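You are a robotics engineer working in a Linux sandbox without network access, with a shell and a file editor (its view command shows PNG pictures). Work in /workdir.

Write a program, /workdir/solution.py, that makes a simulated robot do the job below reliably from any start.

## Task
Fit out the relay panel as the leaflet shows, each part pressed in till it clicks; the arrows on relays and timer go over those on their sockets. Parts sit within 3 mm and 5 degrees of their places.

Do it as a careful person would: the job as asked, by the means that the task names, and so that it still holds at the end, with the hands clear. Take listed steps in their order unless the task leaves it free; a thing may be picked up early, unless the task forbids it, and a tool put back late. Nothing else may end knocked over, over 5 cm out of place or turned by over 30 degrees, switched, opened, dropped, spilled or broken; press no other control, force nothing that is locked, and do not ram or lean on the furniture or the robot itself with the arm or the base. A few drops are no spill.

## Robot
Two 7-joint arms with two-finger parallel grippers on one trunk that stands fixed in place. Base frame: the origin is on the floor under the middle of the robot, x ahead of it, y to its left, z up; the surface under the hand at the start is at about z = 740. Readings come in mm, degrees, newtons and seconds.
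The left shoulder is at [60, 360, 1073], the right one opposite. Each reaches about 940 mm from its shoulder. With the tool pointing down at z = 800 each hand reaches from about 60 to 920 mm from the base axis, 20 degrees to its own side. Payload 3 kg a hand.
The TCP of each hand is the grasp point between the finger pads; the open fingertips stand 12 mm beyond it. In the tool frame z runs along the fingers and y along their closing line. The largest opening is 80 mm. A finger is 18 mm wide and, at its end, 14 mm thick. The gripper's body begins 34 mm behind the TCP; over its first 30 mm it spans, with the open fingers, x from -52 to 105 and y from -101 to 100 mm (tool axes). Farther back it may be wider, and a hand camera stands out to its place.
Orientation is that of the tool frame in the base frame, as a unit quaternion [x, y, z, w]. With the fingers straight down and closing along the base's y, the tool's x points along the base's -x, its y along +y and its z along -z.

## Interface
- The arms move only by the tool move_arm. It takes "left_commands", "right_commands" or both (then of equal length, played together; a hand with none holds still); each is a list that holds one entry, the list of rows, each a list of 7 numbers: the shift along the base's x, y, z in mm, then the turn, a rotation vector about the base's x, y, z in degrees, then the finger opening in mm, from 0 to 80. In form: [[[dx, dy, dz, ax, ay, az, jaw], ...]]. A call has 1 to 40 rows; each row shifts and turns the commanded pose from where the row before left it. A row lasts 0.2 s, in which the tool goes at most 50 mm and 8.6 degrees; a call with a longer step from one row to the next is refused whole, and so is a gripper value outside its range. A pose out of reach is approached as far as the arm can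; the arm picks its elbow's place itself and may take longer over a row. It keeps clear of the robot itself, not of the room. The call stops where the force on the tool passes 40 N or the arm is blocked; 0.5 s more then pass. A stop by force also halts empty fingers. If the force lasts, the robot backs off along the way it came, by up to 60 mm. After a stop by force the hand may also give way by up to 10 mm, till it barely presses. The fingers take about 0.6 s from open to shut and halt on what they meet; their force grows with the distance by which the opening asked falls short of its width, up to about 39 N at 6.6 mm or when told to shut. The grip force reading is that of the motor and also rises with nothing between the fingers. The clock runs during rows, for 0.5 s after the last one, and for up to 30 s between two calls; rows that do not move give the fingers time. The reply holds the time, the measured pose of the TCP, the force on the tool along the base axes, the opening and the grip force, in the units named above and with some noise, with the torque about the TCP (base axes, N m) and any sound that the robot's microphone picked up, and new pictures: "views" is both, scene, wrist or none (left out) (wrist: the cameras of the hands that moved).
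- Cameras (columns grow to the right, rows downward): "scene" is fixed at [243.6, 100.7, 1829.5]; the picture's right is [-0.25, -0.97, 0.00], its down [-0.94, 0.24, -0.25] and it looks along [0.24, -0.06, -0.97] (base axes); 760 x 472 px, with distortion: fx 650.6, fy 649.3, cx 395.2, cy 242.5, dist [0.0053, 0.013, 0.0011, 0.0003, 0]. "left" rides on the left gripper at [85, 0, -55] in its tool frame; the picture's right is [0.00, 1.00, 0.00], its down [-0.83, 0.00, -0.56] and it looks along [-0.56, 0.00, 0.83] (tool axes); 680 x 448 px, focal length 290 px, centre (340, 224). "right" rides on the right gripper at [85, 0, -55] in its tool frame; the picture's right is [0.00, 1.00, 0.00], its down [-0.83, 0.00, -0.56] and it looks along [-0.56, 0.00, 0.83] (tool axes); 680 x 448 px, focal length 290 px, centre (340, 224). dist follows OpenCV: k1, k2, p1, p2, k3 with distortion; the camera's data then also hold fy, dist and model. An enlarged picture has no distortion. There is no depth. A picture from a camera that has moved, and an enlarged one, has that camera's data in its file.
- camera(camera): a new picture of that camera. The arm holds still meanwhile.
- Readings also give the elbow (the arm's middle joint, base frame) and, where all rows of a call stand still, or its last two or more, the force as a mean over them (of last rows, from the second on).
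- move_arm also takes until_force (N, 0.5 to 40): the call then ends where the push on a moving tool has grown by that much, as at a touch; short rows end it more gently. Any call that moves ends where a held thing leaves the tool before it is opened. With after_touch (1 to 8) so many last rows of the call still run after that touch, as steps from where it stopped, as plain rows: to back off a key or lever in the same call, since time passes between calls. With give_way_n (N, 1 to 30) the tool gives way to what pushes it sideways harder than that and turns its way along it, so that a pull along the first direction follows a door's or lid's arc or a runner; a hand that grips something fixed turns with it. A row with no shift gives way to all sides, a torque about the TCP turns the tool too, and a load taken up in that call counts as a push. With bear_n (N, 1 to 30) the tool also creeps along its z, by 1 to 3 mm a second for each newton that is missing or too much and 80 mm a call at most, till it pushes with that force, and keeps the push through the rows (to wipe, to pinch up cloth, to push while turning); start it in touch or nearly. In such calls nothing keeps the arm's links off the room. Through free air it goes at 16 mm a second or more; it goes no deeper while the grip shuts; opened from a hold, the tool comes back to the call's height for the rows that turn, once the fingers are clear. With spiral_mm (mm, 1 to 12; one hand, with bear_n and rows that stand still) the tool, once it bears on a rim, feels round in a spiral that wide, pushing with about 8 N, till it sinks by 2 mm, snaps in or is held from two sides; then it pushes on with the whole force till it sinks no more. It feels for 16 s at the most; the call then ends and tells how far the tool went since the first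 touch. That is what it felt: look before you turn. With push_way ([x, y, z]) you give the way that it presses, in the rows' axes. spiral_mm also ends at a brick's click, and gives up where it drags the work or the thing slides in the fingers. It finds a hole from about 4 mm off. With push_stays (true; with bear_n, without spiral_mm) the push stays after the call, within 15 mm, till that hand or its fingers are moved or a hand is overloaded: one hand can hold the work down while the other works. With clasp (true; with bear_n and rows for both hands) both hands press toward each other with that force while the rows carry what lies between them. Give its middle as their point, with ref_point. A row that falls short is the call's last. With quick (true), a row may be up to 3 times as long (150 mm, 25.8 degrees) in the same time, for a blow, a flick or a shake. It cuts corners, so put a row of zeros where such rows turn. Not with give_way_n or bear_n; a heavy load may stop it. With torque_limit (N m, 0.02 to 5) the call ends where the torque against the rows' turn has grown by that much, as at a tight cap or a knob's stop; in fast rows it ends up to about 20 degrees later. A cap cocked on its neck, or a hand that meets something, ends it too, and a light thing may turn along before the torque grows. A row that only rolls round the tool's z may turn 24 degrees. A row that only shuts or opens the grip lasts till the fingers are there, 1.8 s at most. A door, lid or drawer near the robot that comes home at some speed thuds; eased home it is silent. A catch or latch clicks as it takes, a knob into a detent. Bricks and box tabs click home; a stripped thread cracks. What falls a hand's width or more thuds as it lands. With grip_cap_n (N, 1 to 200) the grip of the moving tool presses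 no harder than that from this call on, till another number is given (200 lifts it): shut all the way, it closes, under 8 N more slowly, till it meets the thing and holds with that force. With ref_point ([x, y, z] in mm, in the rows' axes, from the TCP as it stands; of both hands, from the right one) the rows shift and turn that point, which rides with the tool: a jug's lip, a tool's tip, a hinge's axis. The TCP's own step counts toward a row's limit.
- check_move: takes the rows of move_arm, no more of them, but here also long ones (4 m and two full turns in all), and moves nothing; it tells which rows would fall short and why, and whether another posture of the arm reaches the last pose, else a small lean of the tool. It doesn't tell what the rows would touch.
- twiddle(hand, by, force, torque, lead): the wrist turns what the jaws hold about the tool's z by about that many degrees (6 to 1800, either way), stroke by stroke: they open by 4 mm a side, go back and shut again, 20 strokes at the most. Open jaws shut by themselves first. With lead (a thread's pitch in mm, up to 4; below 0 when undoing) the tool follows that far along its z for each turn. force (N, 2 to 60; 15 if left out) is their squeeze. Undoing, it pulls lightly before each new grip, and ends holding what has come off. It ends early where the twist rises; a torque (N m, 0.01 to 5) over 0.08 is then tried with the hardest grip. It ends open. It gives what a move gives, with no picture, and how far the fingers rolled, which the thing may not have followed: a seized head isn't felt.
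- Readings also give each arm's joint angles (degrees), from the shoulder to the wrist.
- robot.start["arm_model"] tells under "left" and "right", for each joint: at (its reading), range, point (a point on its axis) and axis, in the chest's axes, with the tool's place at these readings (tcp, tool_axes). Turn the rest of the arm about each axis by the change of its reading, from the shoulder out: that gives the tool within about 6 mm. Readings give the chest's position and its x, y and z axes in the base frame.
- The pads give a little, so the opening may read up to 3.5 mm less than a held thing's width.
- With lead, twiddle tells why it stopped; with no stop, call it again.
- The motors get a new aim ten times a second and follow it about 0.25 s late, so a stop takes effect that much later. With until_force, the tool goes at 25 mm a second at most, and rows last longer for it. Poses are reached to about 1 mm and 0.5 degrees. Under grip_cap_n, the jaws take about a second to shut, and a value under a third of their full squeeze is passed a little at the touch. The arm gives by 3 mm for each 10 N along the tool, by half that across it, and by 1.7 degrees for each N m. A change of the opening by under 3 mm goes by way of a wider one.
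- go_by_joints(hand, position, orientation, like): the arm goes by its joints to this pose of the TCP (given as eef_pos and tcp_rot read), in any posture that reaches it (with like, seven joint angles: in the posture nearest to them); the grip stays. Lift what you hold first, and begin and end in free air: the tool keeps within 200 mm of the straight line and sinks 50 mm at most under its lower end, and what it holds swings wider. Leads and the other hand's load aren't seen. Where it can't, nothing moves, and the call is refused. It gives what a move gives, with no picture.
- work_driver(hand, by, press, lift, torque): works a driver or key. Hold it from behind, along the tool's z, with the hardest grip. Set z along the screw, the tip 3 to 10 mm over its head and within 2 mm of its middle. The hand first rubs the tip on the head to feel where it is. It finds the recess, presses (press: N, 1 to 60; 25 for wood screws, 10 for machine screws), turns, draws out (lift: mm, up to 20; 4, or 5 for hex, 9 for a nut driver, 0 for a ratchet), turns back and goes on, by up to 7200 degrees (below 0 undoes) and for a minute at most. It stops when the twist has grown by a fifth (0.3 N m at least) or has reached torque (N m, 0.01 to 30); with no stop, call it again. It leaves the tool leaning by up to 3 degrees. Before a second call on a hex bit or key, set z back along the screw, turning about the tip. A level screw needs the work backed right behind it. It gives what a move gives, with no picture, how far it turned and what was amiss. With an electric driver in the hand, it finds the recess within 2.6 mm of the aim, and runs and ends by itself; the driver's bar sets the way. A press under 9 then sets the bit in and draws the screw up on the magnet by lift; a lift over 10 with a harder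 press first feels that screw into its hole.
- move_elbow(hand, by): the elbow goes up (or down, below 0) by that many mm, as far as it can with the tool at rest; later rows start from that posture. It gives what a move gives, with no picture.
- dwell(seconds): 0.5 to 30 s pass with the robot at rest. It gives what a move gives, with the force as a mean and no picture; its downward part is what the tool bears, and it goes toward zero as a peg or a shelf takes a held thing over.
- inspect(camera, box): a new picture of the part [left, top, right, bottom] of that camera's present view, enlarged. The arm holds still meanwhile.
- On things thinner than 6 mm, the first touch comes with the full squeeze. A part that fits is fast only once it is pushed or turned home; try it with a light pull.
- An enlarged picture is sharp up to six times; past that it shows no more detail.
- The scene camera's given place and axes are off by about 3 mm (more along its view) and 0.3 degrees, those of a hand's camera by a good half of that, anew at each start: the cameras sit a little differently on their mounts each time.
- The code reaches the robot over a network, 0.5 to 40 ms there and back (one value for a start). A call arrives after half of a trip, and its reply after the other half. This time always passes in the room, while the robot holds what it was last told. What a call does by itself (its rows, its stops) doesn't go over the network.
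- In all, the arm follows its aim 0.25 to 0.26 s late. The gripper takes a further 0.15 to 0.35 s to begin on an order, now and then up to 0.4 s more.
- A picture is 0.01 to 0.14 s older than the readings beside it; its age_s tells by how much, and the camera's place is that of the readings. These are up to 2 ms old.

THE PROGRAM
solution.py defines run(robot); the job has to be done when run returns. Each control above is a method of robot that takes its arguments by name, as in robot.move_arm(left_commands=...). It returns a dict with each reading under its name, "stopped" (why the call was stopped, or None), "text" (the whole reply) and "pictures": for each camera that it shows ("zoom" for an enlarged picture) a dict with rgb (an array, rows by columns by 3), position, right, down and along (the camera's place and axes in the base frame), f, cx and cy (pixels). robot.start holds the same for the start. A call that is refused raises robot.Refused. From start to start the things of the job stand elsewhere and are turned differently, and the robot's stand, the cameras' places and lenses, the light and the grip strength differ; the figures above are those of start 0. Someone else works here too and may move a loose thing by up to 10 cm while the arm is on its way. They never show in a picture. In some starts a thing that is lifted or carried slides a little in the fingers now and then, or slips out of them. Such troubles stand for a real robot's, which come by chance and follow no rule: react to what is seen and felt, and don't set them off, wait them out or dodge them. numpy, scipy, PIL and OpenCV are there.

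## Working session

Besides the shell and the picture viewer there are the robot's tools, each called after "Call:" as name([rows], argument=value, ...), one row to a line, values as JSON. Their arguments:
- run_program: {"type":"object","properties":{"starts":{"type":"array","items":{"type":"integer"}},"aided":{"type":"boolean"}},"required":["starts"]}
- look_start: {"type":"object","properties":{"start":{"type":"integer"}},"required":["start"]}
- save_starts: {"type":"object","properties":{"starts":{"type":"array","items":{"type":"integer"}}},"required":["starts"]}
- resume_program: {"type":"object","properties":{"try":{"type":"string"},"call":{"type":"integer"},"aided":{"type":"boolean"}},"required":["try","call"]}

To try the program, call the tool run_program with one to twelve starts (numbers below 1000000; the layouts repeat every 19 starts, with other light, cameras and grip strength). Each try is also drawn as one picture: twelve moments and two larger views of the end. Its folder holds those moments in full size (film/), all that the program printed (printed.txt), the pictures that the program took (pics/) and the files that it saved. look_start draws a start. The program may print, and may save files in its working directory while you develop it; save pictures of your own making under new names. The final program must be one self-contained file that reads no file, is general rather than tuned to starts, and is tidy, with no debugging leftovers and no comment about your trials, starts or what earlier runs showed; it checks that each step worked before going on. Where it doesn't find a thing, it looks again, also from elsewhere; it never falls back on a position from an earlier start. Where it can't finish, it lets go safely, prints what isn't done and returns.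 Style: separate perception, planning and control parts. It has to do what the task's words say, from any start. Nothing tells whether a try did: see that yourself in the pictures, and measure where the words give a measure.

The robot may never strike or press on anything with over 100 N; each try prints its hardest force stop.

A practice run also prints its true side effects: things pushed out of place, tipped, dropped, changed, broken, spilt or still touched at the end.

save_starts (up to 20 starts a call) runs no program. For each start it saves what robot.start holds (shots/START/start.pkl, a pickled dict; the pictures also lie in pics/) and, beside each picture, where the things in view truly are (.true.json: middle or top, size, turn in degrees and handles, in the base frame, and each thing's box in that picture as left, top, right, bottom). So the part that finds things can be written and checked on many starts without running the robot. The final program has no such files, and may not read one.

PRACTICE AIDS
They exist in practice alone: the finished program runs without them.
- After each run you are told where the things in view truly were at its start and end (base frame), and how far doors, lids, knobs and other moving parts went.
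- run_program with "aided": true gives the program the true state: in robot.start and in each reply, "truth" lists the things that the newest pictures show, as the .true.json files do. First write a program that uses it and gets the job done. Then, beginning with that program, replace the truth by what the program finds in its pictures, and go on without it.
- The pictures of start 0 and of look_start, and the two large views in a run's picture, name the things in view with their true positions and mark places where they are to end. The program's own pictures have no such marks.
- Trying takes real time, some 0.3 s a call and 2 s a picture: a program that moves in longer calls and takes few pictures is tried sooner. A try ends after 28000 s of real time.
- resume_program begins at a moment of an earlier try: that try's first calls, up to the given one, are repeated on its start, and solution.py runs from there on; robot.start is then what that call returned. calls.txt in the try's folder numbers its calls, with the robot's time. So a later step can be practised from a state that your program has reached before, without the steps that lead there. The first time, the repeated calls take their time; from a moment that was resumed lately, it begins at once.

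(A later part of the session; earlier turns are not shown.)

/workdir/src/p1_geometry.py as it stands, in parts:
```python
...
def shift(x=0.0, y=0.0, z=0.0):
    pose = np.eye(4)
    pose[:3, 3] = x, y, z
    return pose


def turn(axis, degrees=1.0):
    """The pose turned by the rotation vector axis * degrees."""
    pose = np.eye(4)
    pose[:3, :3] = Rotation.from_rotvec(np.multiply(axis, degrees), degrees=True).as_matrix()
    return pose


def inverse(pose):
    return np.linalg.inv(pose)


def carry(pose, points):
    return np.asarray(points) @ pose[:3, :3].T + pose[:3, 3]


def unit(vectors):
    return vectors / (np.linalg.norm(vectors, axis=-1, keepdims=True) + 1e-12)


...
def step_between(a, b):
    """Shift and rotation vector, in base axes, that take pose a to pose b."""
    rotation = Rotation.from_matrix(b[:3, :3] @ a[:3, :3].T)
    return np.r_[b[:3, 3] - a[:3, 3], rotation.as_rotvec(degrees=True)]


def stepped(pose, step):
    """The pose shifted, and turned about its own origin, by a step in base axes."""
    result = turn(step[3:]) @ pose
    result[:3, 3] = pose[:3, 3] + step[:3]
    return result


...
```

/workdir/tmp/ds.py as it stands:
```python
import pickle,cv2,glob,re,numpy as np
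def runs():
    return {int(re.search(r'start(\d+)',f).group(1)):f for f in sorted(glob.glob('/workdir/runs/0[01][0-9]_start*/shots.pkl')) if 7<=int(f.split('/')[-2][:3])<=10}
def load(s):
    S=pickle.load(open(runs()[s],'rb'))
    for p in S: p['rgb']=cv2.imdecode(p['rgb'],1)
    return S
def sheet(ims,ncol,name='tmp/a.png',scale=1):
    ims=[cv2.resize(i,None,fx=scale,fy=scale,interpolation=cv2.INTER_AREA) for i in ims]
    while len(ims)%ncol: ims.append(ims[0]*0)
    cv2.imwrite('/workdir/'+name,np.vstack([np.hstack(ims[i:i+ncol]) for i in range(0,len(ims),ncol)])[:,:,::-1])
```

View /workdir/tmp/a.png

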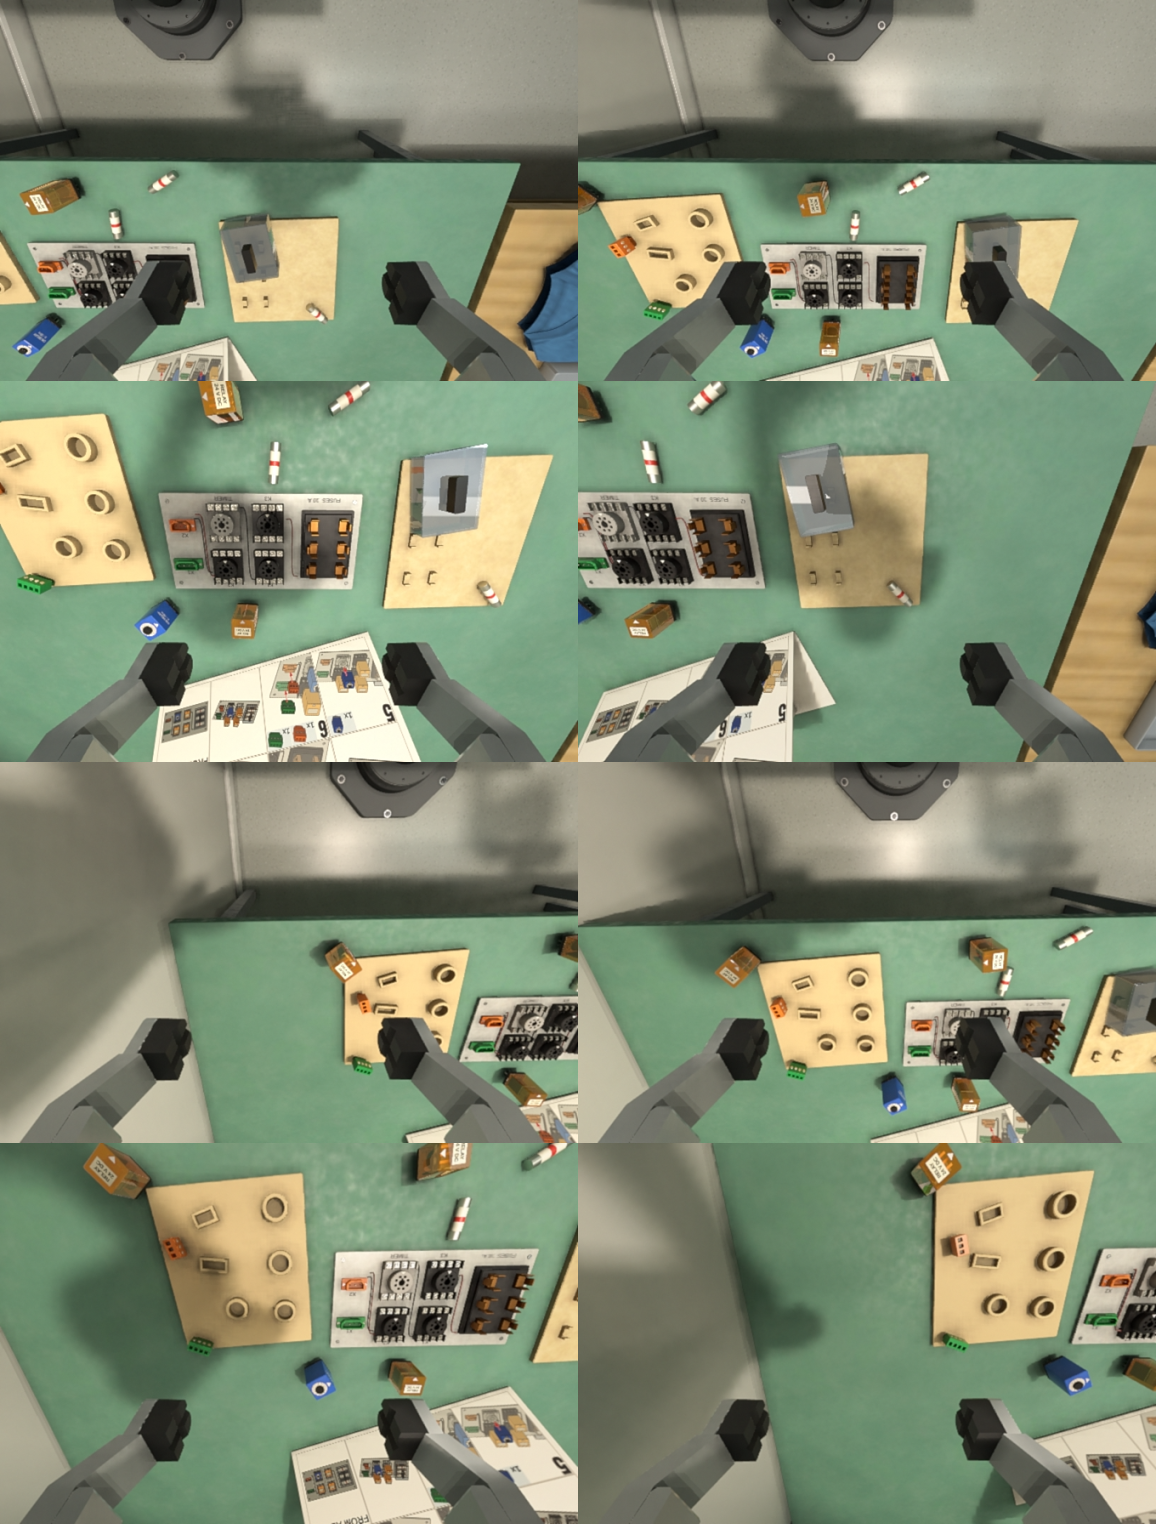

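```bash
cd /workdir; cat > src/p2a_shapes.py <<'E'
# ======================================================================================
# Models of the things
# ======================================================================================

def rectangle(half_x, half_y, radius=0.0):
    """Outline, anticlockwise, with rounded corners."""
    arc = np.radians([0, 30, 60, 90] if radius else [45])
    signs = [(1, 1), (-1, 1), (-1, -1), (1, -1)]
    return np.array([[sx * (half_x - radius) + radius * np.cos(a + k * np.pi / 2),
                      sy * (half_y - radius) + radius * np.sin(a + k * np.pi / 2)]
                     for k, (sx, sy) in enumerate(signs) for a in arc])


def circle(radius, sides=24):
    angles = np.arange(sides) * 2 * np.pi / sides
    return radius * np.c_[np.cos(angles), np.sin(angles)] / np.cos(np.pi / sides) ** 0.5


def keyed(half_x, front, back, chamfer):
    """Outline of a plug's nose or header: a rectangle with its two front corners cut off."""
    return np.array([[half_x, back], [-half_x, back], [-half_x, front + chamfer],
                     [chamfer - half_x, front], [half_x - chamfer, front], [half_x, front + chamfer]])


def face_up(x=0.0, y=0.0, z=0.0):
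    return shift(x, y, z)


class Prism:
    """A convex outline drawn out along the z of its frame; of no height, it is a printed mark."""

    def __init__(self, outline, low, high, frame=np.eye(4)):
        count = len(outline)
        following = np.roll(np.arange(count), -1)
        bottom, top = (carry(frame, np.c_[outline, np.full(count, z)]) for z in (low, high))
        up = np.tile(frame[:3, 2], (count, 1))
        sides = unit(np.cross(top[following] - top, up))
        self.solid = high > low
        self.corners = np.r_[bottom, top]
        self.normals = np.r_[sides, up[:1], -up[:1]]
        self.offsets = np.sum(self.normals * np.r_[top, top[:1], bottom[:1]], axis=1)
        # An edge is its start, its end, and the normals of the faces to its left and right.
        self.edges = np.stack([top, top[following], up, sides if self.solid else up], 1)
        if self.solid:
            self.edges = np.r_[self.edges,
                               np.stack([bottom, bottom[following], sides, -up], 1),
                               np.stack([bottom, top, np.roll(sides, 1, 0), sides], 1)]


def block(x, y, z):
    """A box from its ranges along the three axes."""
    return Prism(rectangle(np.ptp(x) / 2, np.ptp(y) / 2), *z, shift(np.mean(x), np.mean(y)))


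def centred(half_x, half_y, z, x=0.0, y=0.0):
    return block((x - half_x, x + half_x), (y - half_y, y + half_y), z)


def mark(outline, frame):
    return Prism(outline, 0.0, 0.0, frame)


class Shape:
    """Prisms whose edges are sampled for fitting to pictures."""

    def __init__(self, prisms, spacing=2.0):
        self.solids = [prism for prism in prisms if prism.solid]
        edges = np.concatenate([prism.edges for prism in prisms])
        spans = edges[:, 1] - edges[:, 0]
        lengths = np.linalg.norm(spans, axis=1)
        counts = np.maximum(1, np.round(lengths / spacing)).astype(int)
        self.edge = np.repeat(np.arange(len(edges)), counts)
        fraction = np.concatenate([(np.arange(n) + 0.5) / n for n in counts])
        self.points = edges[self.edge, 0] + fraction[:, None] * spans[self.edge]
        self.tangents = unit(spans)[self.edge]
        self.weights = (lengths / counts / spacing)[self.edge]
        self.left, self.right = edges[self.edge, 2], edges[self.edge, 3]
        fold = np.sum(self.left * self.right, axis=1)
        self.sharp = (fold < 0.75) | (fold > 0.9999)

    def seen_from(self, eye):
        """Which samples show as edges to an eye at this point of the shape's frame."""
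        rays = unit(eye - self.points)
        left, right = np.sum(rays * self.left, axis=1), np.sum(rays * self.right, axis=1)
        outline = (left > 0) != (right > 0)
        shown = outline | (self.sharp & (np.minimum(left, right) > 0.15))
        shown[shown] = ~hidden(self.solids, self.points[shown], eye)
        return shown


def passage(solids, origins, directions):
    """Where rays enter and leave each convex solid, as multiples of their directions."""
    normals = np.concatenate([solid.normals for solid in solids])
    offsets = np.concatenate([solid.offsets for solid in solids])
    firsts = np.cumsum([0] + [len(solid.offsets) for solid in solids[:-1]])
    slope = directions @ normals.T
    slope = np.where(np.abs(slope) < 1e-9, 1e-9, slope)
    crossing = (offsets - origins @ normals.T) / slope
    enter = np.maximum.reduceat(np.where(slope < 0, crossing, -np.inf), firsts, axis=-1)
    leave = np.minimum.reduceat(np.where(slope > 0, crossing, np.inf), firsts, axis=-1)
    return enter, leave


def hidden(solids, points, eye):
    """Which points have a solid between them and the eye."""
    if not solids or not len(points):
        return np.zeros(len(points), bool)
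    enter, leave = passage(solids, points, unit(eye - points))
    depth = np.minimum(leave, np.linalg.norm(eye - points, axis=1)[:, None]) - np.maximum(enter, 0)
    return (depth > 0.8).any(axis=1)


def finger_blocks(opening):
    """Pad, shank and root of both fingers in the tool's frame."""
    inner = opening / 2
    return [block((-half, half), sorted([side * (inner + near), side * (inner + far)]), z)
            for side in (1, -1)
            for half, near, far, z in [(9, 0, 14.5, (-8, 12)), (10, 7, 20, (-15, -8)),
                                       (11, 10, 26, (-36, -15))]]
E
cat > src/p3a_view.py <<'E'
# ======================================================================================
# Perception: pictures
# ======================================================================================

HAND_CAMERA = np.array([[0.0, -0.8267, -0.5626, 85.0],
                        [1.0, 0.0, 0.0, 0.0],
                        [0.0, -0.5626, 0.8267, -55.0],
                        [0.0, 0.0, 0.0, 1.0]])


def sample(image, u, v):
    """Values of an image between its pixels; u and v are arrays of two dimensions."""
    return cv2.remap(image, u.astype(np.float32), v.astype(np.float32), cv2.INTER_LINEAR,
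                     borderMode=cv2.BORDER_REPLICATE)


class View:
    """A hand camera's picture, with where the camera and the fingers were."""

    def __init__(self, picture, opening, mount=np.eye(4)):
        self.rgb = np.asarray(picture["rgb"], np.float32)
        self.size = np.array(self.rgb.shape[1::-1])
        self.focal = float(picture["f"])
        self.centre = np.array([picture["cx"], picture["cy"]]) - 0.5
        axes = np.array([picture["right"], picture["down"], picture["along"]]).T
        self.nominal = shift(*picture["position"])
        self.nominal[:3, :3] = Rotation.from_matrix(axes).as_matrix()
        self.pose = self.nominal @ mount
        self.tool = self.nominal @ inverse(HAND_CAMERA)
        self.fingers = finger_blocks(opening)
        self.shades = np.log(cv2.GaussianBlur(self.rgb, (0, 0), 1.0) + 25)

    @property
    def eye(self):
        return self.pose[:3, 3]

    def project(self, points):
        """Pixels and depths of points of the base frame."""
        local = (points - self.eye) @ self.pose[:3, :3]
        depth = np.maximum(local[..., 2], 1.0)
        return self.centre + self.focal * local[..., :2] / depth[..., None], depth

    def contains(self, pixels, border=0.0):
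        return np.all((pixels >= border) & (pixels <= self.size - 1 - border), axis=-1)

    def blocked(self, points, things):
        """Which points lie behind a finger or one of the things."""
        result = np.zeros(len(points), bool)
        for solids, pose in [(self.fingers, self.tool)] + [(t.kind.bulk, t.pose) for t in things]:
            back = inverse(pose)
            result |= hidden(solids, carry(back, points), carry(back, self.eye))
        return result
E
cat > src/p3c_edges.py <<'E'
# ======================================================================================
# Perception: fine poses from edges
# ======================================================================================

class EdgeMatch:
    """The edges that a view shows near those of a shape at a given pose."""

    CANDIDATES = 4

    def __init__(self, view, shape, pose, reach, others=()):
        self.view = view
        index = np.flatnonzero(shape.seen_from(carry(inverse(pose), view.eye)))
        points = carry(pose, shape.points[index])
        usable = view.contains(view.project(points)[0], 4) & ~view.blocked(points, others)
        self.index, points = index[usable], points[usable]
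        self.points = shape.points[self.index]
        self.pixels, depth = view.project(points)
        self.scale = view.focal / depth
        tangents = view.project(points + shape.tangents[self.index] @ pose[:3, :3].T)[0] - self.pixels
        self.across = unit(tangents) @ [[0, 1], [-1, 0]]
        self.weights = shape.weights[self.index] * np.linalg.norm(tangents, axis=1) / self.scale
        self.offsets = self.strengths = np.zeros((len(points), self.CANDIDATES))
        if len(points):
            self.search(int(np.ceil(reach * np.median(self.scale))) + 3, shape.edge[self.index])

    def search(self, half, edge):
        """Keeps the strongest steps of colour on a line across each sample."""
        line = self.pixels[:, None] + np.arange(-half, half + 1)[:, None] * self.across[:, None]
        profile = sample(self.view.shades, line[..., 0], line[..., 1])
        slope = profile[:, 2:] - profile[:, :-2]
        same_edge = (edge[1:] == edge[:-1])[:, None, None]
        previous = np.r_[slope[:1], np.where(same_edge, slope[:-1], slope[1:])]
        following = np.r_[np.where(same_edge, slope[1:], slope[:-1]), slope[-1:]]
        step = np.linalg.norm(0.5 * slope + 0.25 * (previous + following), axis=2)
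        before, middle, after = step[:, :-2], step[:, 1:-1], step[:, 2:]
        peaks = np.where((middle > before) & (middle >= after), middle, 0)
        places = np.arange(2 - half, half - 1) + 0.5 * (after - before) / np.maximum(
            2 * middle - before - after, 1e-6) * (peaks > 0)
        best = np.argsort(-peaks, axis=1)[:, :self.CANDIDATES]
        peaks = np.take_along_axis(peaks, best, 1)
        self.offsets = np.take_along_axis(places, best, 1)
        self.strengths = peaks ** 2 / (peaks ** 2 + 0.1 ** 2)

    def displacement(self, pose):
        """How far, in pixels, the samples lie across their edges with the shape at this pose."""
        return np.sum((self.view.project(carry(pose, self.points))[0] - self.pixels) * self.across, 1)

    def pull(self, displacement, width):
        """The shift in mm that the picture asks of each sample, and how well it is supported."""
        misses = self.offsets - displacement[:, None]
        spread = np.maximum(width * self.scale, 0.8)[:, None]
        affinity = self.strengths * np.exp(-0.5 * (misses / spread) ** 2)
        total = affinity.sum(axis=1)
        return (affinity * misses).sum(axis=1) / (total + 1e-9) / self.scale, total / (total + 0.25)


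def align(matches, arrange, stiffness, widths, slack=None):
    """Finds the parameters for which the edges agree; arrange(parameters) gives the shape's pose.

    Each parameter is drawn toward slack (zero if left out) with its stiffness.
    """
    count = len(stiffness)
    slack = np.zeros(count) if slack is None else slack
    columns = []
    for nudge in 0.05 * np.eye(count):
        pose = arrange(nudge)
        columns.append([match.displacement(pose) / 0.05 for match in matches])
    jacobians = [np.stack(column, 1) for column in zip(*columns)]
    parameters = np.zeros(count)
    for width in np.repeat(widths, 3):
        normal, right = np.diag(stiffness), stiffness * (slack - parameters)
        for match, jacobian in zip(matches, jacobians):
            wanted, support = match.pull(jacobian @ parameters, width)
            metric = jacobian / match.scale[:, None]
            weighted = metric * (support * match.weights)[:, None]
            normal, right = normal + weighted.T @ metric, right + weighted.T @ wanted
        parameters = parameters + np.linalg.solve(normal, right)
    return parameters


def edge_support(matches, pose, width=0.4):
    """The share of the shape's visible edges that the pictures confirm."""
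    found = sum(np.sum(m.pull(m.displacement(pose), width)[1] * m.weights) for m in matches)
    return found / (0.8 * sum(m.weights.sum() for m in matches) + 1.0)


FREE = np.eye(6)
ON_TABLE = FREE[[0, 1, 5]]


def fit_edges(views, shape, pose, reach=3.0, freedom=FREE, others=(), stiffness=0.02):
    """Refines a pose along the given steps (rows of freedom). Gives it and its edge support."""
    start = pose
    while True:
        matches = [EdgeMatch(view, shape, pose, 1.5 * reach, others) for view in views]
        widths = np.maximum(reach * np.array([0.6, 0.42, 0.3]), 0.25)
        slack = np.linalg.pinv(freedom.T) @ step_between(pose, start)
        change = align(matches, lambda p, pose=pose: stepped(pose, p @ freedom),
                       np.full(len(freedom), stiffness), widths, slack)
        pose = stepped(pose, change @ freedom)
        if reach < 1.0:
            return pose, edge_support(matches, pose)
        reach *= 0.5


def fit_mount(views, shape, pose, others=()):
    """Finds how the camera sits on its mount from views of a shape that lies flat."""
    mount = np.eye(4)
    for reach in (5.0, 3.0, 1.5, 0.8):
        def arrange(parameters, mount=mount, pose=pose):
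            for view in views:
                view.pose = view.nominal @ stepped(mount, parameters[:6])
            return stepped(pose, parameters[6:] @ FREE[[0, 1, 2, 5]])

        matches = [EdgeMatch(view, shape, arrange(np.zeros(10)), 1.5 * reach, others) for view in views]
        slack = np.r_[step_between(mount, np.eye(4)), np.zeros(4)]
        change = align(matches, arrange, np.array([0.3] * 3 + [30.0] * 3 + [0.01] * 4),
                       np.maximum(reach * np.array([0.6, 0.42, 0.3]), 0.25), slack)
        mount, pose = stepped(mount, change[:6]), arrange(change)
    return mount, pose, edge_support(matches, pose)
E
cat > tmp/mod.py <<'E'
import sys; sys.path.insert(0,'/workdir/tmp')
from ds import *
for f in ('p0_head','p1_geometry','p2a_shapes','p3a_view','p3c_edges'): exec(open(f'/workdir/src/{f}.py').read())
def panel(d):
    P=[Prism(rectangle(145,75,3),0,d['pz']),Prism(rectangle(d['bx'],d['by'],2),d['pz'],d['bz'],shift(d['fx'])),Prism(rectangle(d['ux'],d['uy'],1),d['bz'],d['uz'],shift(d['fx']))]
    for x in(d['s1'],d['s2']):
        for y in(-d['sy'],d['sy']):
            P+=[centred(d['sbx'],d['sby'],(d['pz'],d['sbz']),x,y),Prism(circle(d['sr']),d['sbz'],d['sz'],shift(x,y))]
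            P+=[mark(circle(d['hr'],8),shift(x,y,d['sz'])@turn(Z,22.5+45*k)@shift(d['hR'])) for k in range(8)]
            P+=[mark(rectangle(d['tx'],d['ty']),shift(x+k*d['tp'],y+s*d['tY'],d['tz'])) for k in(-1.5,-.5,.5,1.5) for s in(-1,1)]
    for y,hx,fx in((d['hy'],d['gx'],d['gfx']),(-d['hy'],d['ox'],d['ofx'])):
        P+=[centred(fx,d['hfy'],(d['pz'],d['hfz']),d['hx'],y+d['hfo']),Prism(keyed(hx,-d['hf'],d['hb'],d['hc']),d['hfz'],d['hz'],shift(d['hx'],y))]
    for y in(-d['fy'],0,d['fy']):
        for s in(-1,1):
            x=d['fx']+s*d['cx']
            P+=[centred(d['cw'],d['ct'],(d['uz'],d['cz']),x,y+k*d['cy']) for k in(-1,1)]
            P+=[centred(d['ct'],d['ew'],(d['uz'],d['ez']),d['fx']+s*d['ex'],y)]
    return P
PD=dict(pz=8,bx=38.5,by=53,bz=13.5,fx=-97,ux=34.5,uy=49.5,uz=20,s1=-10,s2=54,sy=34,sbx=23,sby=27.5,sbz=16,sr=16,sz=30,hr=1.8,hR=8.75,tx=4,ty=4,tp=11,tY=23,tz=17.5,hy=30,gx=16.5,gfx=22.5,ox=13,ofx=19,hfy=8,hfz=11,hx=116,hfo=0,hf=7,hb=7,hc=4,hz=23,fy=33,cx=20.5,cw=5,ct=.8,cz=38,cy=9,ew=5,ez=35,ex=27.5)
def tpose(t,z=None):
    c=list(t['centre']); 
    if z is not None: c[2]=z
    return shift(*c)@turn(Z,t['yaw'])
def draw(view,shape,pose,col=(255,0,255),im=None):
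    im=view.rgb.astype(np.uint8).copy() if im is None else im
    m=EdgeMatch(view,shape,pose,1)
    for p,a,s in zip(m.pixels,m.across,m.scale):
        t=np.array([a[1],-a[0]])*s*.4
        cv2.line(im,tuple(((p-t)*16).astype(int)),tuple(((p+t)*16).astype(int)),col,1,cv2.LINE_AA,4)
    return im
def resampled(shape,prisms):
    # same sample layout, new dimensions
    e=np.concatenate([p.edges for p in prisms]); cnt=np.bincount(shape.edge); fr=np.concatenate([(np.arange(n)+.5)/n for n in cnt])
    return e[shape.edge,0]+fr[:,None]*(e[shape.edge,1]-e[shape.edge,0])
def fit_dims(build,d,cases,keys,width,spacing=2.,nuis=None):
    # cases: (views,pose,freedom); returns new dims, with the poses as nuisance parameters
    sh=Shape(build(d),spacing); dP=[(resampled(sh,build({**d,k:d[k]+.05}))-sh.points) for k in keys]
    n=len(keys); N=np.eye(n)*.5; b=np.zeros(n)
    for views,pose,free in cases:
        m_=n+len(free); A=np.eye(m_)*1e-3; r=np.zeros(m_)
        for v in views:
            m=EdgeMatch(v,sh,pose,3*width); 
            if not len(m.index): continue
            base=m.points; J=[]
            for q in dP: m.points=base+q[m.index]; J.append(m.displacement(pose)/.05)
            m.points=base
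            for f in free: J.append(m.displacement(stepped(pose,f*.05))/.05)
            J=np.stack(J,1)/m.scale[:,None]; w,s=m.pull(np.zeros(len(J)),width); W=J*(s*m.weights)[:,None]; A+=W.T@J; r+=W.T@w
        K=A[:n,n:]@np.linalg.inv(A[n:,n:]); N+=A[:n,:n]-K@A[n:,:n]; b+=r[:n]-K@r[n:]
    x=np.linalg.solve(N,b)
    return {**d,**{k:d[k]+1.5*xx for k,xx in zip(keys,x)}}
E
cat > tmp/cal.py <<'E'
exec(open('/workdir/tmp/mod.py').read())
import time
d=dict(PD); data=[]
for s in (0,3,14,23,24,27):
    S=load(s); t=[t for t in S[0]['things'] if t['name']=='relay panel'][0]
    for h in('left','right'): data.append([s,h,[View(p,80) for p in S if p['tag']=='calib' and p['hand']==h],tpose(t,740),tpose(t,740)])
for it,w in enumerate([.8,.6,.5,.4,.3,.3]):
    sh=Shape(panel(d),3)
    for c in data:
        if it in(0,3,5):
            t0=time.time(); m,c[3],q=fit_mount(c[2],sh,c[3])
            if it==5: print(c[0],c[1],np.round(step_between(np.eye(4),m),2),np.round(step_between(c[4],c[3])[[0,1,2,5]],2),round(q,2),round(time.time()-t0,1))
    for k in range(2): d=fit_dims(panel,d,[(c[2],c[3],FREE) for c in data],[k for k in d if k!='pz'],w,3)
print({k:round(float(v),1) for k,v in d.items()})
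pickle.dump(d,open('tmp/panel.pkl','wb'))
sheet([draw(v,sh,data[7][3]) for v in data[7][2][:4]],2)
E
time python3 tmp/cal.py
```

```text
0 left [ 1.5  -1.28 -1.34  0.02  0.01  0.01] [-0.09 -0.15 -0.43  0.41] 0.82 0.9
0 right [-1.38 -0.3  -1.79  0.11  0.12  0.05] [ 0.75 -0.19 -0.19  0.47] 0.83 1.1
3 left [-1.86  2.64 -2.27  0.23  0.15  0.2 ] [ 0.01 -0.65  0.52 -0.04] 0.8 0.8
3 right [-1.78 -0.31  2.76 -0.22 -0.25  0.27] [ 0.94 -0.21  0.02 -0.13] 0.81 0.9
14 left [-0.29  1.03 -2.14  0.1  -0.04 -0.15] [ 0.38  0.17 -0.54 -0.04] 0.82 0.9
14 right [-0.35  0.33 -1.2   0.09 -0.26  0.07] [ 0.09  1.06 -0.13 -0.26] 0.82 0.9
23 left [ 0.24 -0.73 -0.45 -0.06  0.01  0.01] [-0.23  0.   -1.31 -0.06] 0.83 1.2
23 right [ 2.23 -0.84 -2.59  0.11 -0.07 -0.17] [ 0.64 -0.1   0.05 -0.05] 0.83 1.2
24 left [ 1.28  0.42  2.75 -0.07 -0.11  0.09] [ 0.09  0.51 -0.95 -0.12] 0.83 1.0
24 right [-0.28 -0.12  0.05 -0.09  0.05 -0.08] [-0.38  1.42 -0.57 -0.03] 0.82 1.2
27 left [-0.65  1.53 -1.37 -0.04 -0.06  0.17] [ 0.59  0.48 -0.79  0.07] 0.79 1.2
27 right [ 1.28  0.09 -1.51  0.03 -0.27  0.02] [-0.41  0.38 -0.67  0.09] 0.77 1.0
{'pz': 8.0, 'bx': 37.7, 'by': 52.7, 'bz': 14.0, 'fx': -96.1, 'ux': 33.5, 'uy': 48.4, 'uz': 19.6, 's1': -10.0, 's2': 54.2, 'sy': 34.1, 'sbx': 22.8, 'sby': 28.0, 'sbz': 15.3, 'sr': 15.9, 'sz': 28.7, 'hr': 1.8, 'hR': 8.8, 'tx': 4.0, 'ty': 4.2, 'tp': 11.0, 'tY': 22.6, 'tz': 16.6, 'hy': 30.2, 'gx': 16.8, 'gfx': 22.5, 'ox': 13.0, 'ofx': 18.7, 'hfy': 8.3, 'hfz': 8.6, 'hx': 116.8, 'hfo': -0.0, 'hf': 6.5, 'hb': 6.7, 'hc': 4.4, 'hz': 20.4, 'fy': 33.1, 'cx': 20.0, 'cw': 4.6, 'ct': 1.1, 'cz': 37.8, 'cy': 9.1, 'ew': 4.7, 'ez': 36.0, 'ex': 27.6}
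real	1m57.031s
user	3m8.237s
sys	0m10.523s
```

View /workdir/tmp/a.png

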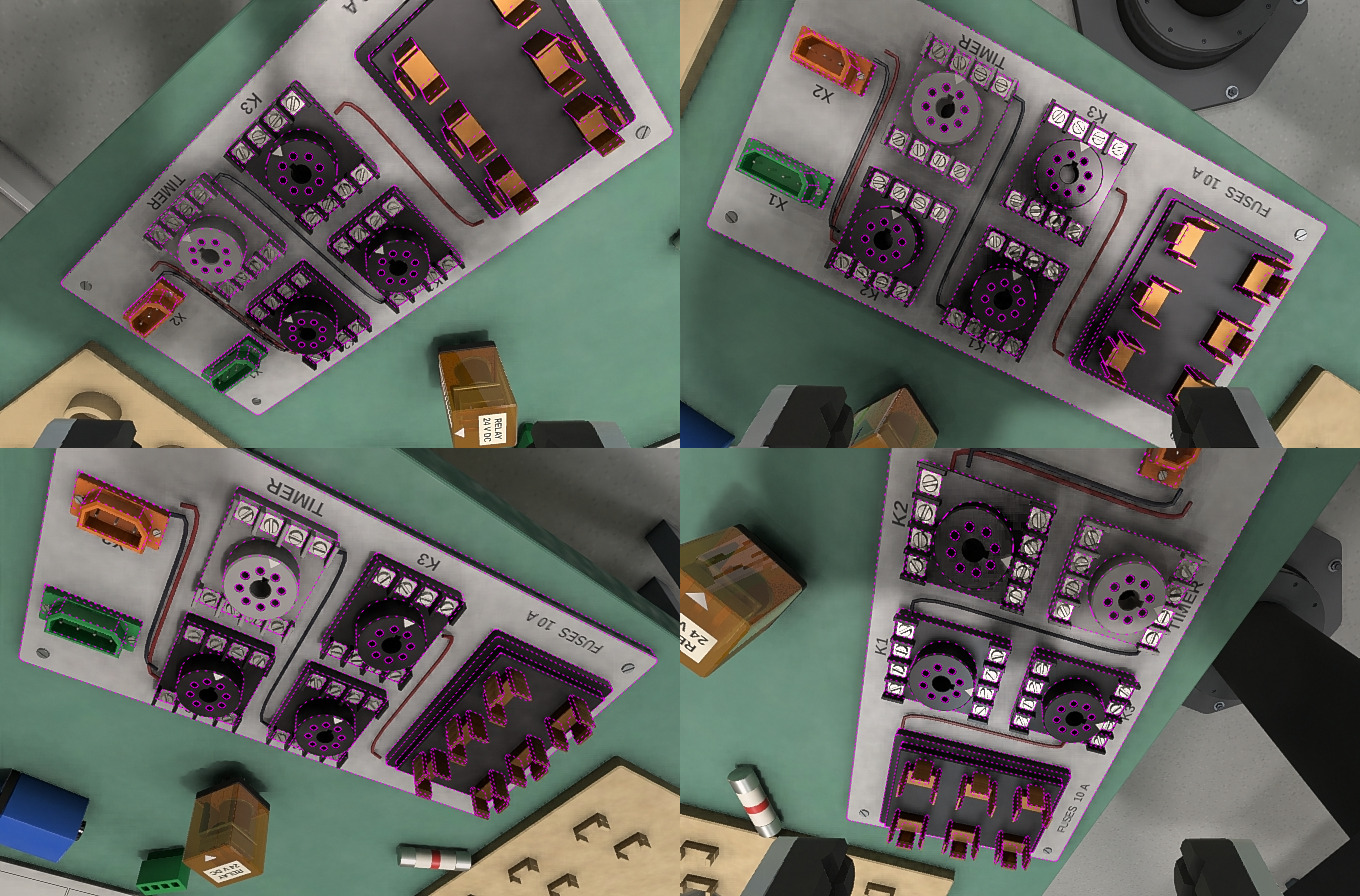

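```bash
cd /workdir; ls; ls src tmp runs; wc -l src/* tmp/*.py devlib.py solution.py
```

```text
__pycache__
dev.py
devlib.py
pics
runs
shots
solution.py
src
start0
tmp
runs:
002_start1
003_start1
004_start4
005_start4
006_start4
007_start0
007_start14
007_start3
008_start20
008_start21
008_start23
008_start24
008_start25
008_start26
008_start27
008_start9

src:
p0_head.py
p1_geometry.py
p2a_shapes.py
p3a_view.py
p3c_edges.py
p4_kinematics.py

tmp:
H.npy
a.png
b.png
ba.py
cal.py
ds.py
dump.py
g1.py
geo.py
kin.py
m0.png
m1.png
m2.png
mm.py
mod.py
mont.py
off4.npy
panel.pkl
sw.py
   15 src/p0_head.py
   76 src/p1_geometry.py
  119 src/p2a_shapes.py
   52 src/p3a_view.py
  120 src/p3c_edges.py
   69 src/p4_kinematics.py
   39 tmp/ba.py
   16 tmp/cal.py
   11 tmp/ds.py
   11 tmp/dump.py
    9 tmp/g1.py
   20 tmp/geo.py
   20 tmp/kin.py
   10 tmp/mm.py
   51 tmp/mod.py
    5 tmp/mont.py
   28 tmp/sw.py
   28 devlib.py
   36 solution.py
  735 total
```

```bash
cd /workdir; cat src/p0_head.py src/p1_geometry.py src/p2a_shapes.py src/p3a_view.py
```

```text
"""Fits out the relay panel: fuses, cover, relays, timer and plugs, in the leaflet's order.

Lengths are in mm, angles in degrees, forces in newtons. A pose is a 4 x 4 matrix.
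The parts of this file: geometry, models of the things, perception, planning, control, the job.
"""
import itertools
from dataclasses import dataclass, field

import cv2
import numpy as np
from scipy.spatial.transform import Rotation


class Trouble(Exception):
    """A step did not work out."""
# ======================================================================================
# Geometry
# ======================================================================================

X, Y, Z = np.eye(3)


def shift(x=0.0, y=0.0, z=0.0):
    pose = np.eye(4)
    pose[:3, 3] = x, y, z
    return pose


def turn(axis, degrees=1.0):
    """The pose turned by the rotation vector axis * degrees."""
    pose = np.eye(4)
    pose[:3, :3] = Rotation.from_rotvec(np.multiply(axis, degrees), degrees=True).as_matrix()
    return pose


def inverse(pose):
    return np.linalg.inv(pose)


def carry(pose, points):
    return np.asarray(points) @ pose[:3, :3].T + pose[:3, 3]


def unit(vectors):
    return vectors / (np.linalg.norm(vectors, axis=-1, keepdims=True) + 1e-12)


def angle_between(a, b):
    return np.degrees(np.arccos(np.clip(np.dot(unit(a), unit(b)), -1, 1)))


def wrap(degrees):
    return (degrees + 180.0) % 360.0 - 180.0


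def heading(vector):
    return np.degrees(np.arctan2(vector[1], vector[0]))


def step_between(a, b):
    """Shift and rotation vector, in base axes, that take pose a to pose b."""
    rotation = Rotation.from_matrix(b[:3, :3] @ a[:3, :3].T)
    return np.r_[b[:3, 3] - a[:3, 3], rotation.as_rotvec(degrees=True)]


def stepped(pose, step):
    """The pose shifted, and turned about its own origin, by a step in base axes."""
    result = turn(step[3:]) @ pose
    result[:3, 3] = pose[:3, 3] + step[:3]
    return result


def gap_between(a, b):
    """Distance and angle between two poses."""
    step = step_between(a, b)
    return np.linalg.norm(step[:3]), np.linalg.norm(step[3:])


def placed(pose, position):
    return shift(*(position - pose[:3, 3])) @ pose


def levelled(pose):
    """The pose turned the least way that makes one of its axes vertical."""
    k = np.argmax(np.abs(pose[2, :3]))
    up = pose[:3, k] * np.sign(pose[2, k])
    return stepped(pose, np.r_[0, 0, 0, unit(np.cross(up, Z)) * angle_between(up, Z)])


def grid(*ranges):
    return np.stack(np.meshgrid(*ranges, indexing="ij"), -1).reshape(-1, len(ranges))
# ======================================================================================
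# Models of the things
# ======================================================================================

def rectangle(half_x, half_y, radius=0.0):
    """Outline, anticlockwise, with rounded corners."""
    arc = np.radians([0, 30, 60, 90] if radius else [45])
    signs = [(1, 1), (-1, 1), (-1, -1), (1, -1)]
    return np.array([[sx * (half_x - radius) + radius * np.cos(a + k * np.pi / 2),
                      sy * (half_y - radius) + radius * np.sin(a + k * np.pi / 2)]
                     for k, (sx, sy) in enumerate(signs) for a in arc])


def circle(radius, sides=24):
    angles = np.arange(sides) * 2 * np.pi / sides
    return radius * np.c_[np.cos(angles), np.sin(angles)] / np.cos(np.pi / sides) ** 0.5


def keyed(half_x, front, back, chamfer):
    """Outline of a plug's nose or header: a rectangle with its two front corners cut off."""
    return np.array([[half_x, back], [-half_x, back], [-half_x, front + chamfer],
                     [chamfer - half_x, front], [half_x - chamfer, front], [half_x, front + chamfer]])


def face_up(x=0.0, y=0.0, z=0.0):
    return shift(x, y, z)


class Prism:
    """A convex outline drawn out along the z of its frame; of no height, it is a printed mark."""

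    def __init__(self, outline, low, high, frame=np.eye(4)):
        count = len(outline)
        following = np.roll(np.arange(count), -1)
        bottom, top = (carry(frame, np.c_[outline, np.full(count, z)]) for z in (low, high))
        up = np.tile(frame[:3, 2], (count, 1))
        sides = unit(np.cross(top[following] - top, up))
        self.solid = high > low
        self.corners = np.r_[bottom, top]
        self.normals = np.r_[sides, up[:1], -up[:1]]
        self.offsets = np.sum(self.normals * np.r_[top, top[:1], bottom[:1]], axis=1)
        # An edge is its start, its end, and the normals of the faces to its left and right.
        self.edges = np.stack([top, top[following], up, sides if self.solid else up], 1)
        if self.solid:
            self.edges = np.r_[self.edges,
                               np.stack([bottom, bottom[following], sides, -up], 1),
                               np.stack([bottom, top, np.roll(sides, 1, 0), sides], 1)]


def block(x, y, z):
    """A box from its ranges along the three axes."""
    return Prism(rectangle(np.ptp(x) / 2, np.ptp(y) / 2), *z, shift(np.mean(x), np.mean(y)))


def centred(half_x, half_y, z, x=0.0, y=0.0):
    return block((x - half_x, x + half_x), (y - half_y, y + half_y), z)


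def mark(outline, frame):
    return Prism(outline, 0.0, 0.0, frame)


class Shape:
    """Prisms whose edges are sampled for fitting to pictures."""

    def __init__(self, prisms, spacing=2.0):
        self.solids = [prism for prism in prisms if prism.solid]
        edges = np.concatenate([prism.edges for prism in prisms])
        spans = edges[:, 1] - edges[:, 0]
        lengths = np.linalg.norm(spans, axis=1)
        counts = np.maximum(1, np.round(lengths / spacing)).astype(int)
        self.edge = np.repeat(np.arange(len(edges)), counts)
        fraction = np.concatenate([(np.arange(n) + 0.5) / n for n in counts])
        self.points = edges[self.edge, 0] + fraction[:, None] * spans[self.edge]
        self.tangents = unit(spans)[self.edge]
        self.weights = (lengths / counts / spacing)[self.edge]
        self.left, self.right = edges[self.edge, 2], edges[self.edge, 3]
        fold = np.sum(self.left * self.right, axis=1)
        self.sharp = (fold < 0.75) | (fold > 0.9999)

    def seen_from(self, eye):
        """Which samples show as edges to an eye at this point of the shape's frame."""
        rays = unit(eye - self.points)
        left, right = np.sum(rays * self.left, axis=1), np.sum(rays * self.right, axis=1)
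        outline = (left > 0) != (right > 0)
        shown = outline | (self.sharp & (np.minimum(left, right) > 0.15))
        shown[shown] = ~hidden(self.solids, self.points[shown], eye)
        return shown


def passage(solids, origins, directions):
    """Where rays enter and leave each convex solid, as multiples of their directions."""
    normals = np.concatenate([solid.normals for solid in solids])
    offsets = np.concatenate([solid.offsets for solid in solids])
    firsts = np.cumsum([0] + [len(solid.offsets) for solid in solids[:-1]])
    slope = directions @ normals.T
    slope = np.where(np.abs(slope) < 1e-9, 1e-9, slope)
    crossing = (offsets - origins @ normals.T) / slope
    enter = np.maximum.reduceat(np.where(slope < 0, crossing, -np.inf), firsts, axis=-1)
    leave = np.minimum.reduceat(np.where(slope > 0, crossing, np.inf), firsts, axis=-1)
    return enter, leave


def hidden(solids, points, eye):
    """Which points have a solid between them and the eye."""
    if not solids or not len(points):
        return np.zeros(len(points), bool)
    enter, leave = passage(solids, points, unit(eye - points))
    depth = np.minimum(leave, np.linalg.norm(eye - points, axis=1)[:, None]) - np.maximum(enter, 0)
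    return (depth > 0.8).any(axis=1)


def finger_blocks(opening):
    """Pad, shank and root of both fingers in the tool's frame."""
    inner = opening / 2
    return [block((-half, half), sorted([side * (inner + near), side * (inner + far)]), z)
            for side in (1, -1)
            for half, near, far, z in [(9, 0, 14.5, (-8, 12)), (10, 7, 20, (-15, -8)),
                                       (11, 10, 26, (-36, -15))]]
# ======================================================================================
# Perception: pictures
# ======================================================================================

HAND_CAMERA = np.array([[0.0, -0.8267, -0.5626, 85.0],
                        [1.0, 0.0, 0.0, 0.0],
                        [0.0, -0.5626, 0.8267, -55.0],
                        [0.0, 0.0, 0.0, 1.0]])


def sample(image, u, v):
    """Values of an image between its pixels; u and v are arrays of two dimensions."""
    return cv2.remap(image, u.astype(np.float32), v.astype(np.float32), cv2.INTER_LINEAR,
                     borderMode=cv2.BORDER_REPLICATE)


class View:
    """A hand camera's picture, with where the camera and the fingers were."""

    def __init__(self, picture, opening, mount=np.eye(4)):
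        self.rgb = np.asarray(picture["rgb"], np.float32)
        self.size = np.array(self.rgb.shape[1::-1])
        self.focal = float(picture["f"])
        self.centre = np.array([picture["cx"], picture["cy"]]) - 0.5
        axes = np.array([picture["right"], picture["down"], picture["along"]]).T
        self.nominal = shift(*picture["position"])
        self.nominal[:3, :3] = Rotation.from_matrix(axes).as_matrix()
        self.pose = self.nominal @ mount
        self.tool = self.nominal @ inverse(HAND_CAMERA)
        self.fingers = finger_blocks(opening)
        self.shades = np.log(cv2.GaussianBlur(self.rgb, (0, 0), 1.0) + 25)

    @property
    def eye(self):
        return self.pose[:3, 3]

    def project(self, points):
        """Pixels and depths of points of the base frame."""
        local = (points - self.eye) @ self.pose[:3, :3]
        depth = np.maximum(local[..., 2], 1.0)
        return self.centre + self.focal * local[..., :2] / depth[..., None], depth

    def contains(self, pixels, border=0.0):
        return np.all((pixels >= border) & (pixels <= self.size - 1 - border), axis=-1)

    def blocked(self, points, things):
        """Which points lie behind a finger or one of the things."""
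        result = np.zeros(len(points), bool)
        for solids, pose in [(self.fingers, self.tool)] + [(t.kind.bulk, t.pose) for t in things]:
            back = inverse(pose)
            result |= hidden(solids, carry(back, points), carry(back, self.eye))
        return result
```

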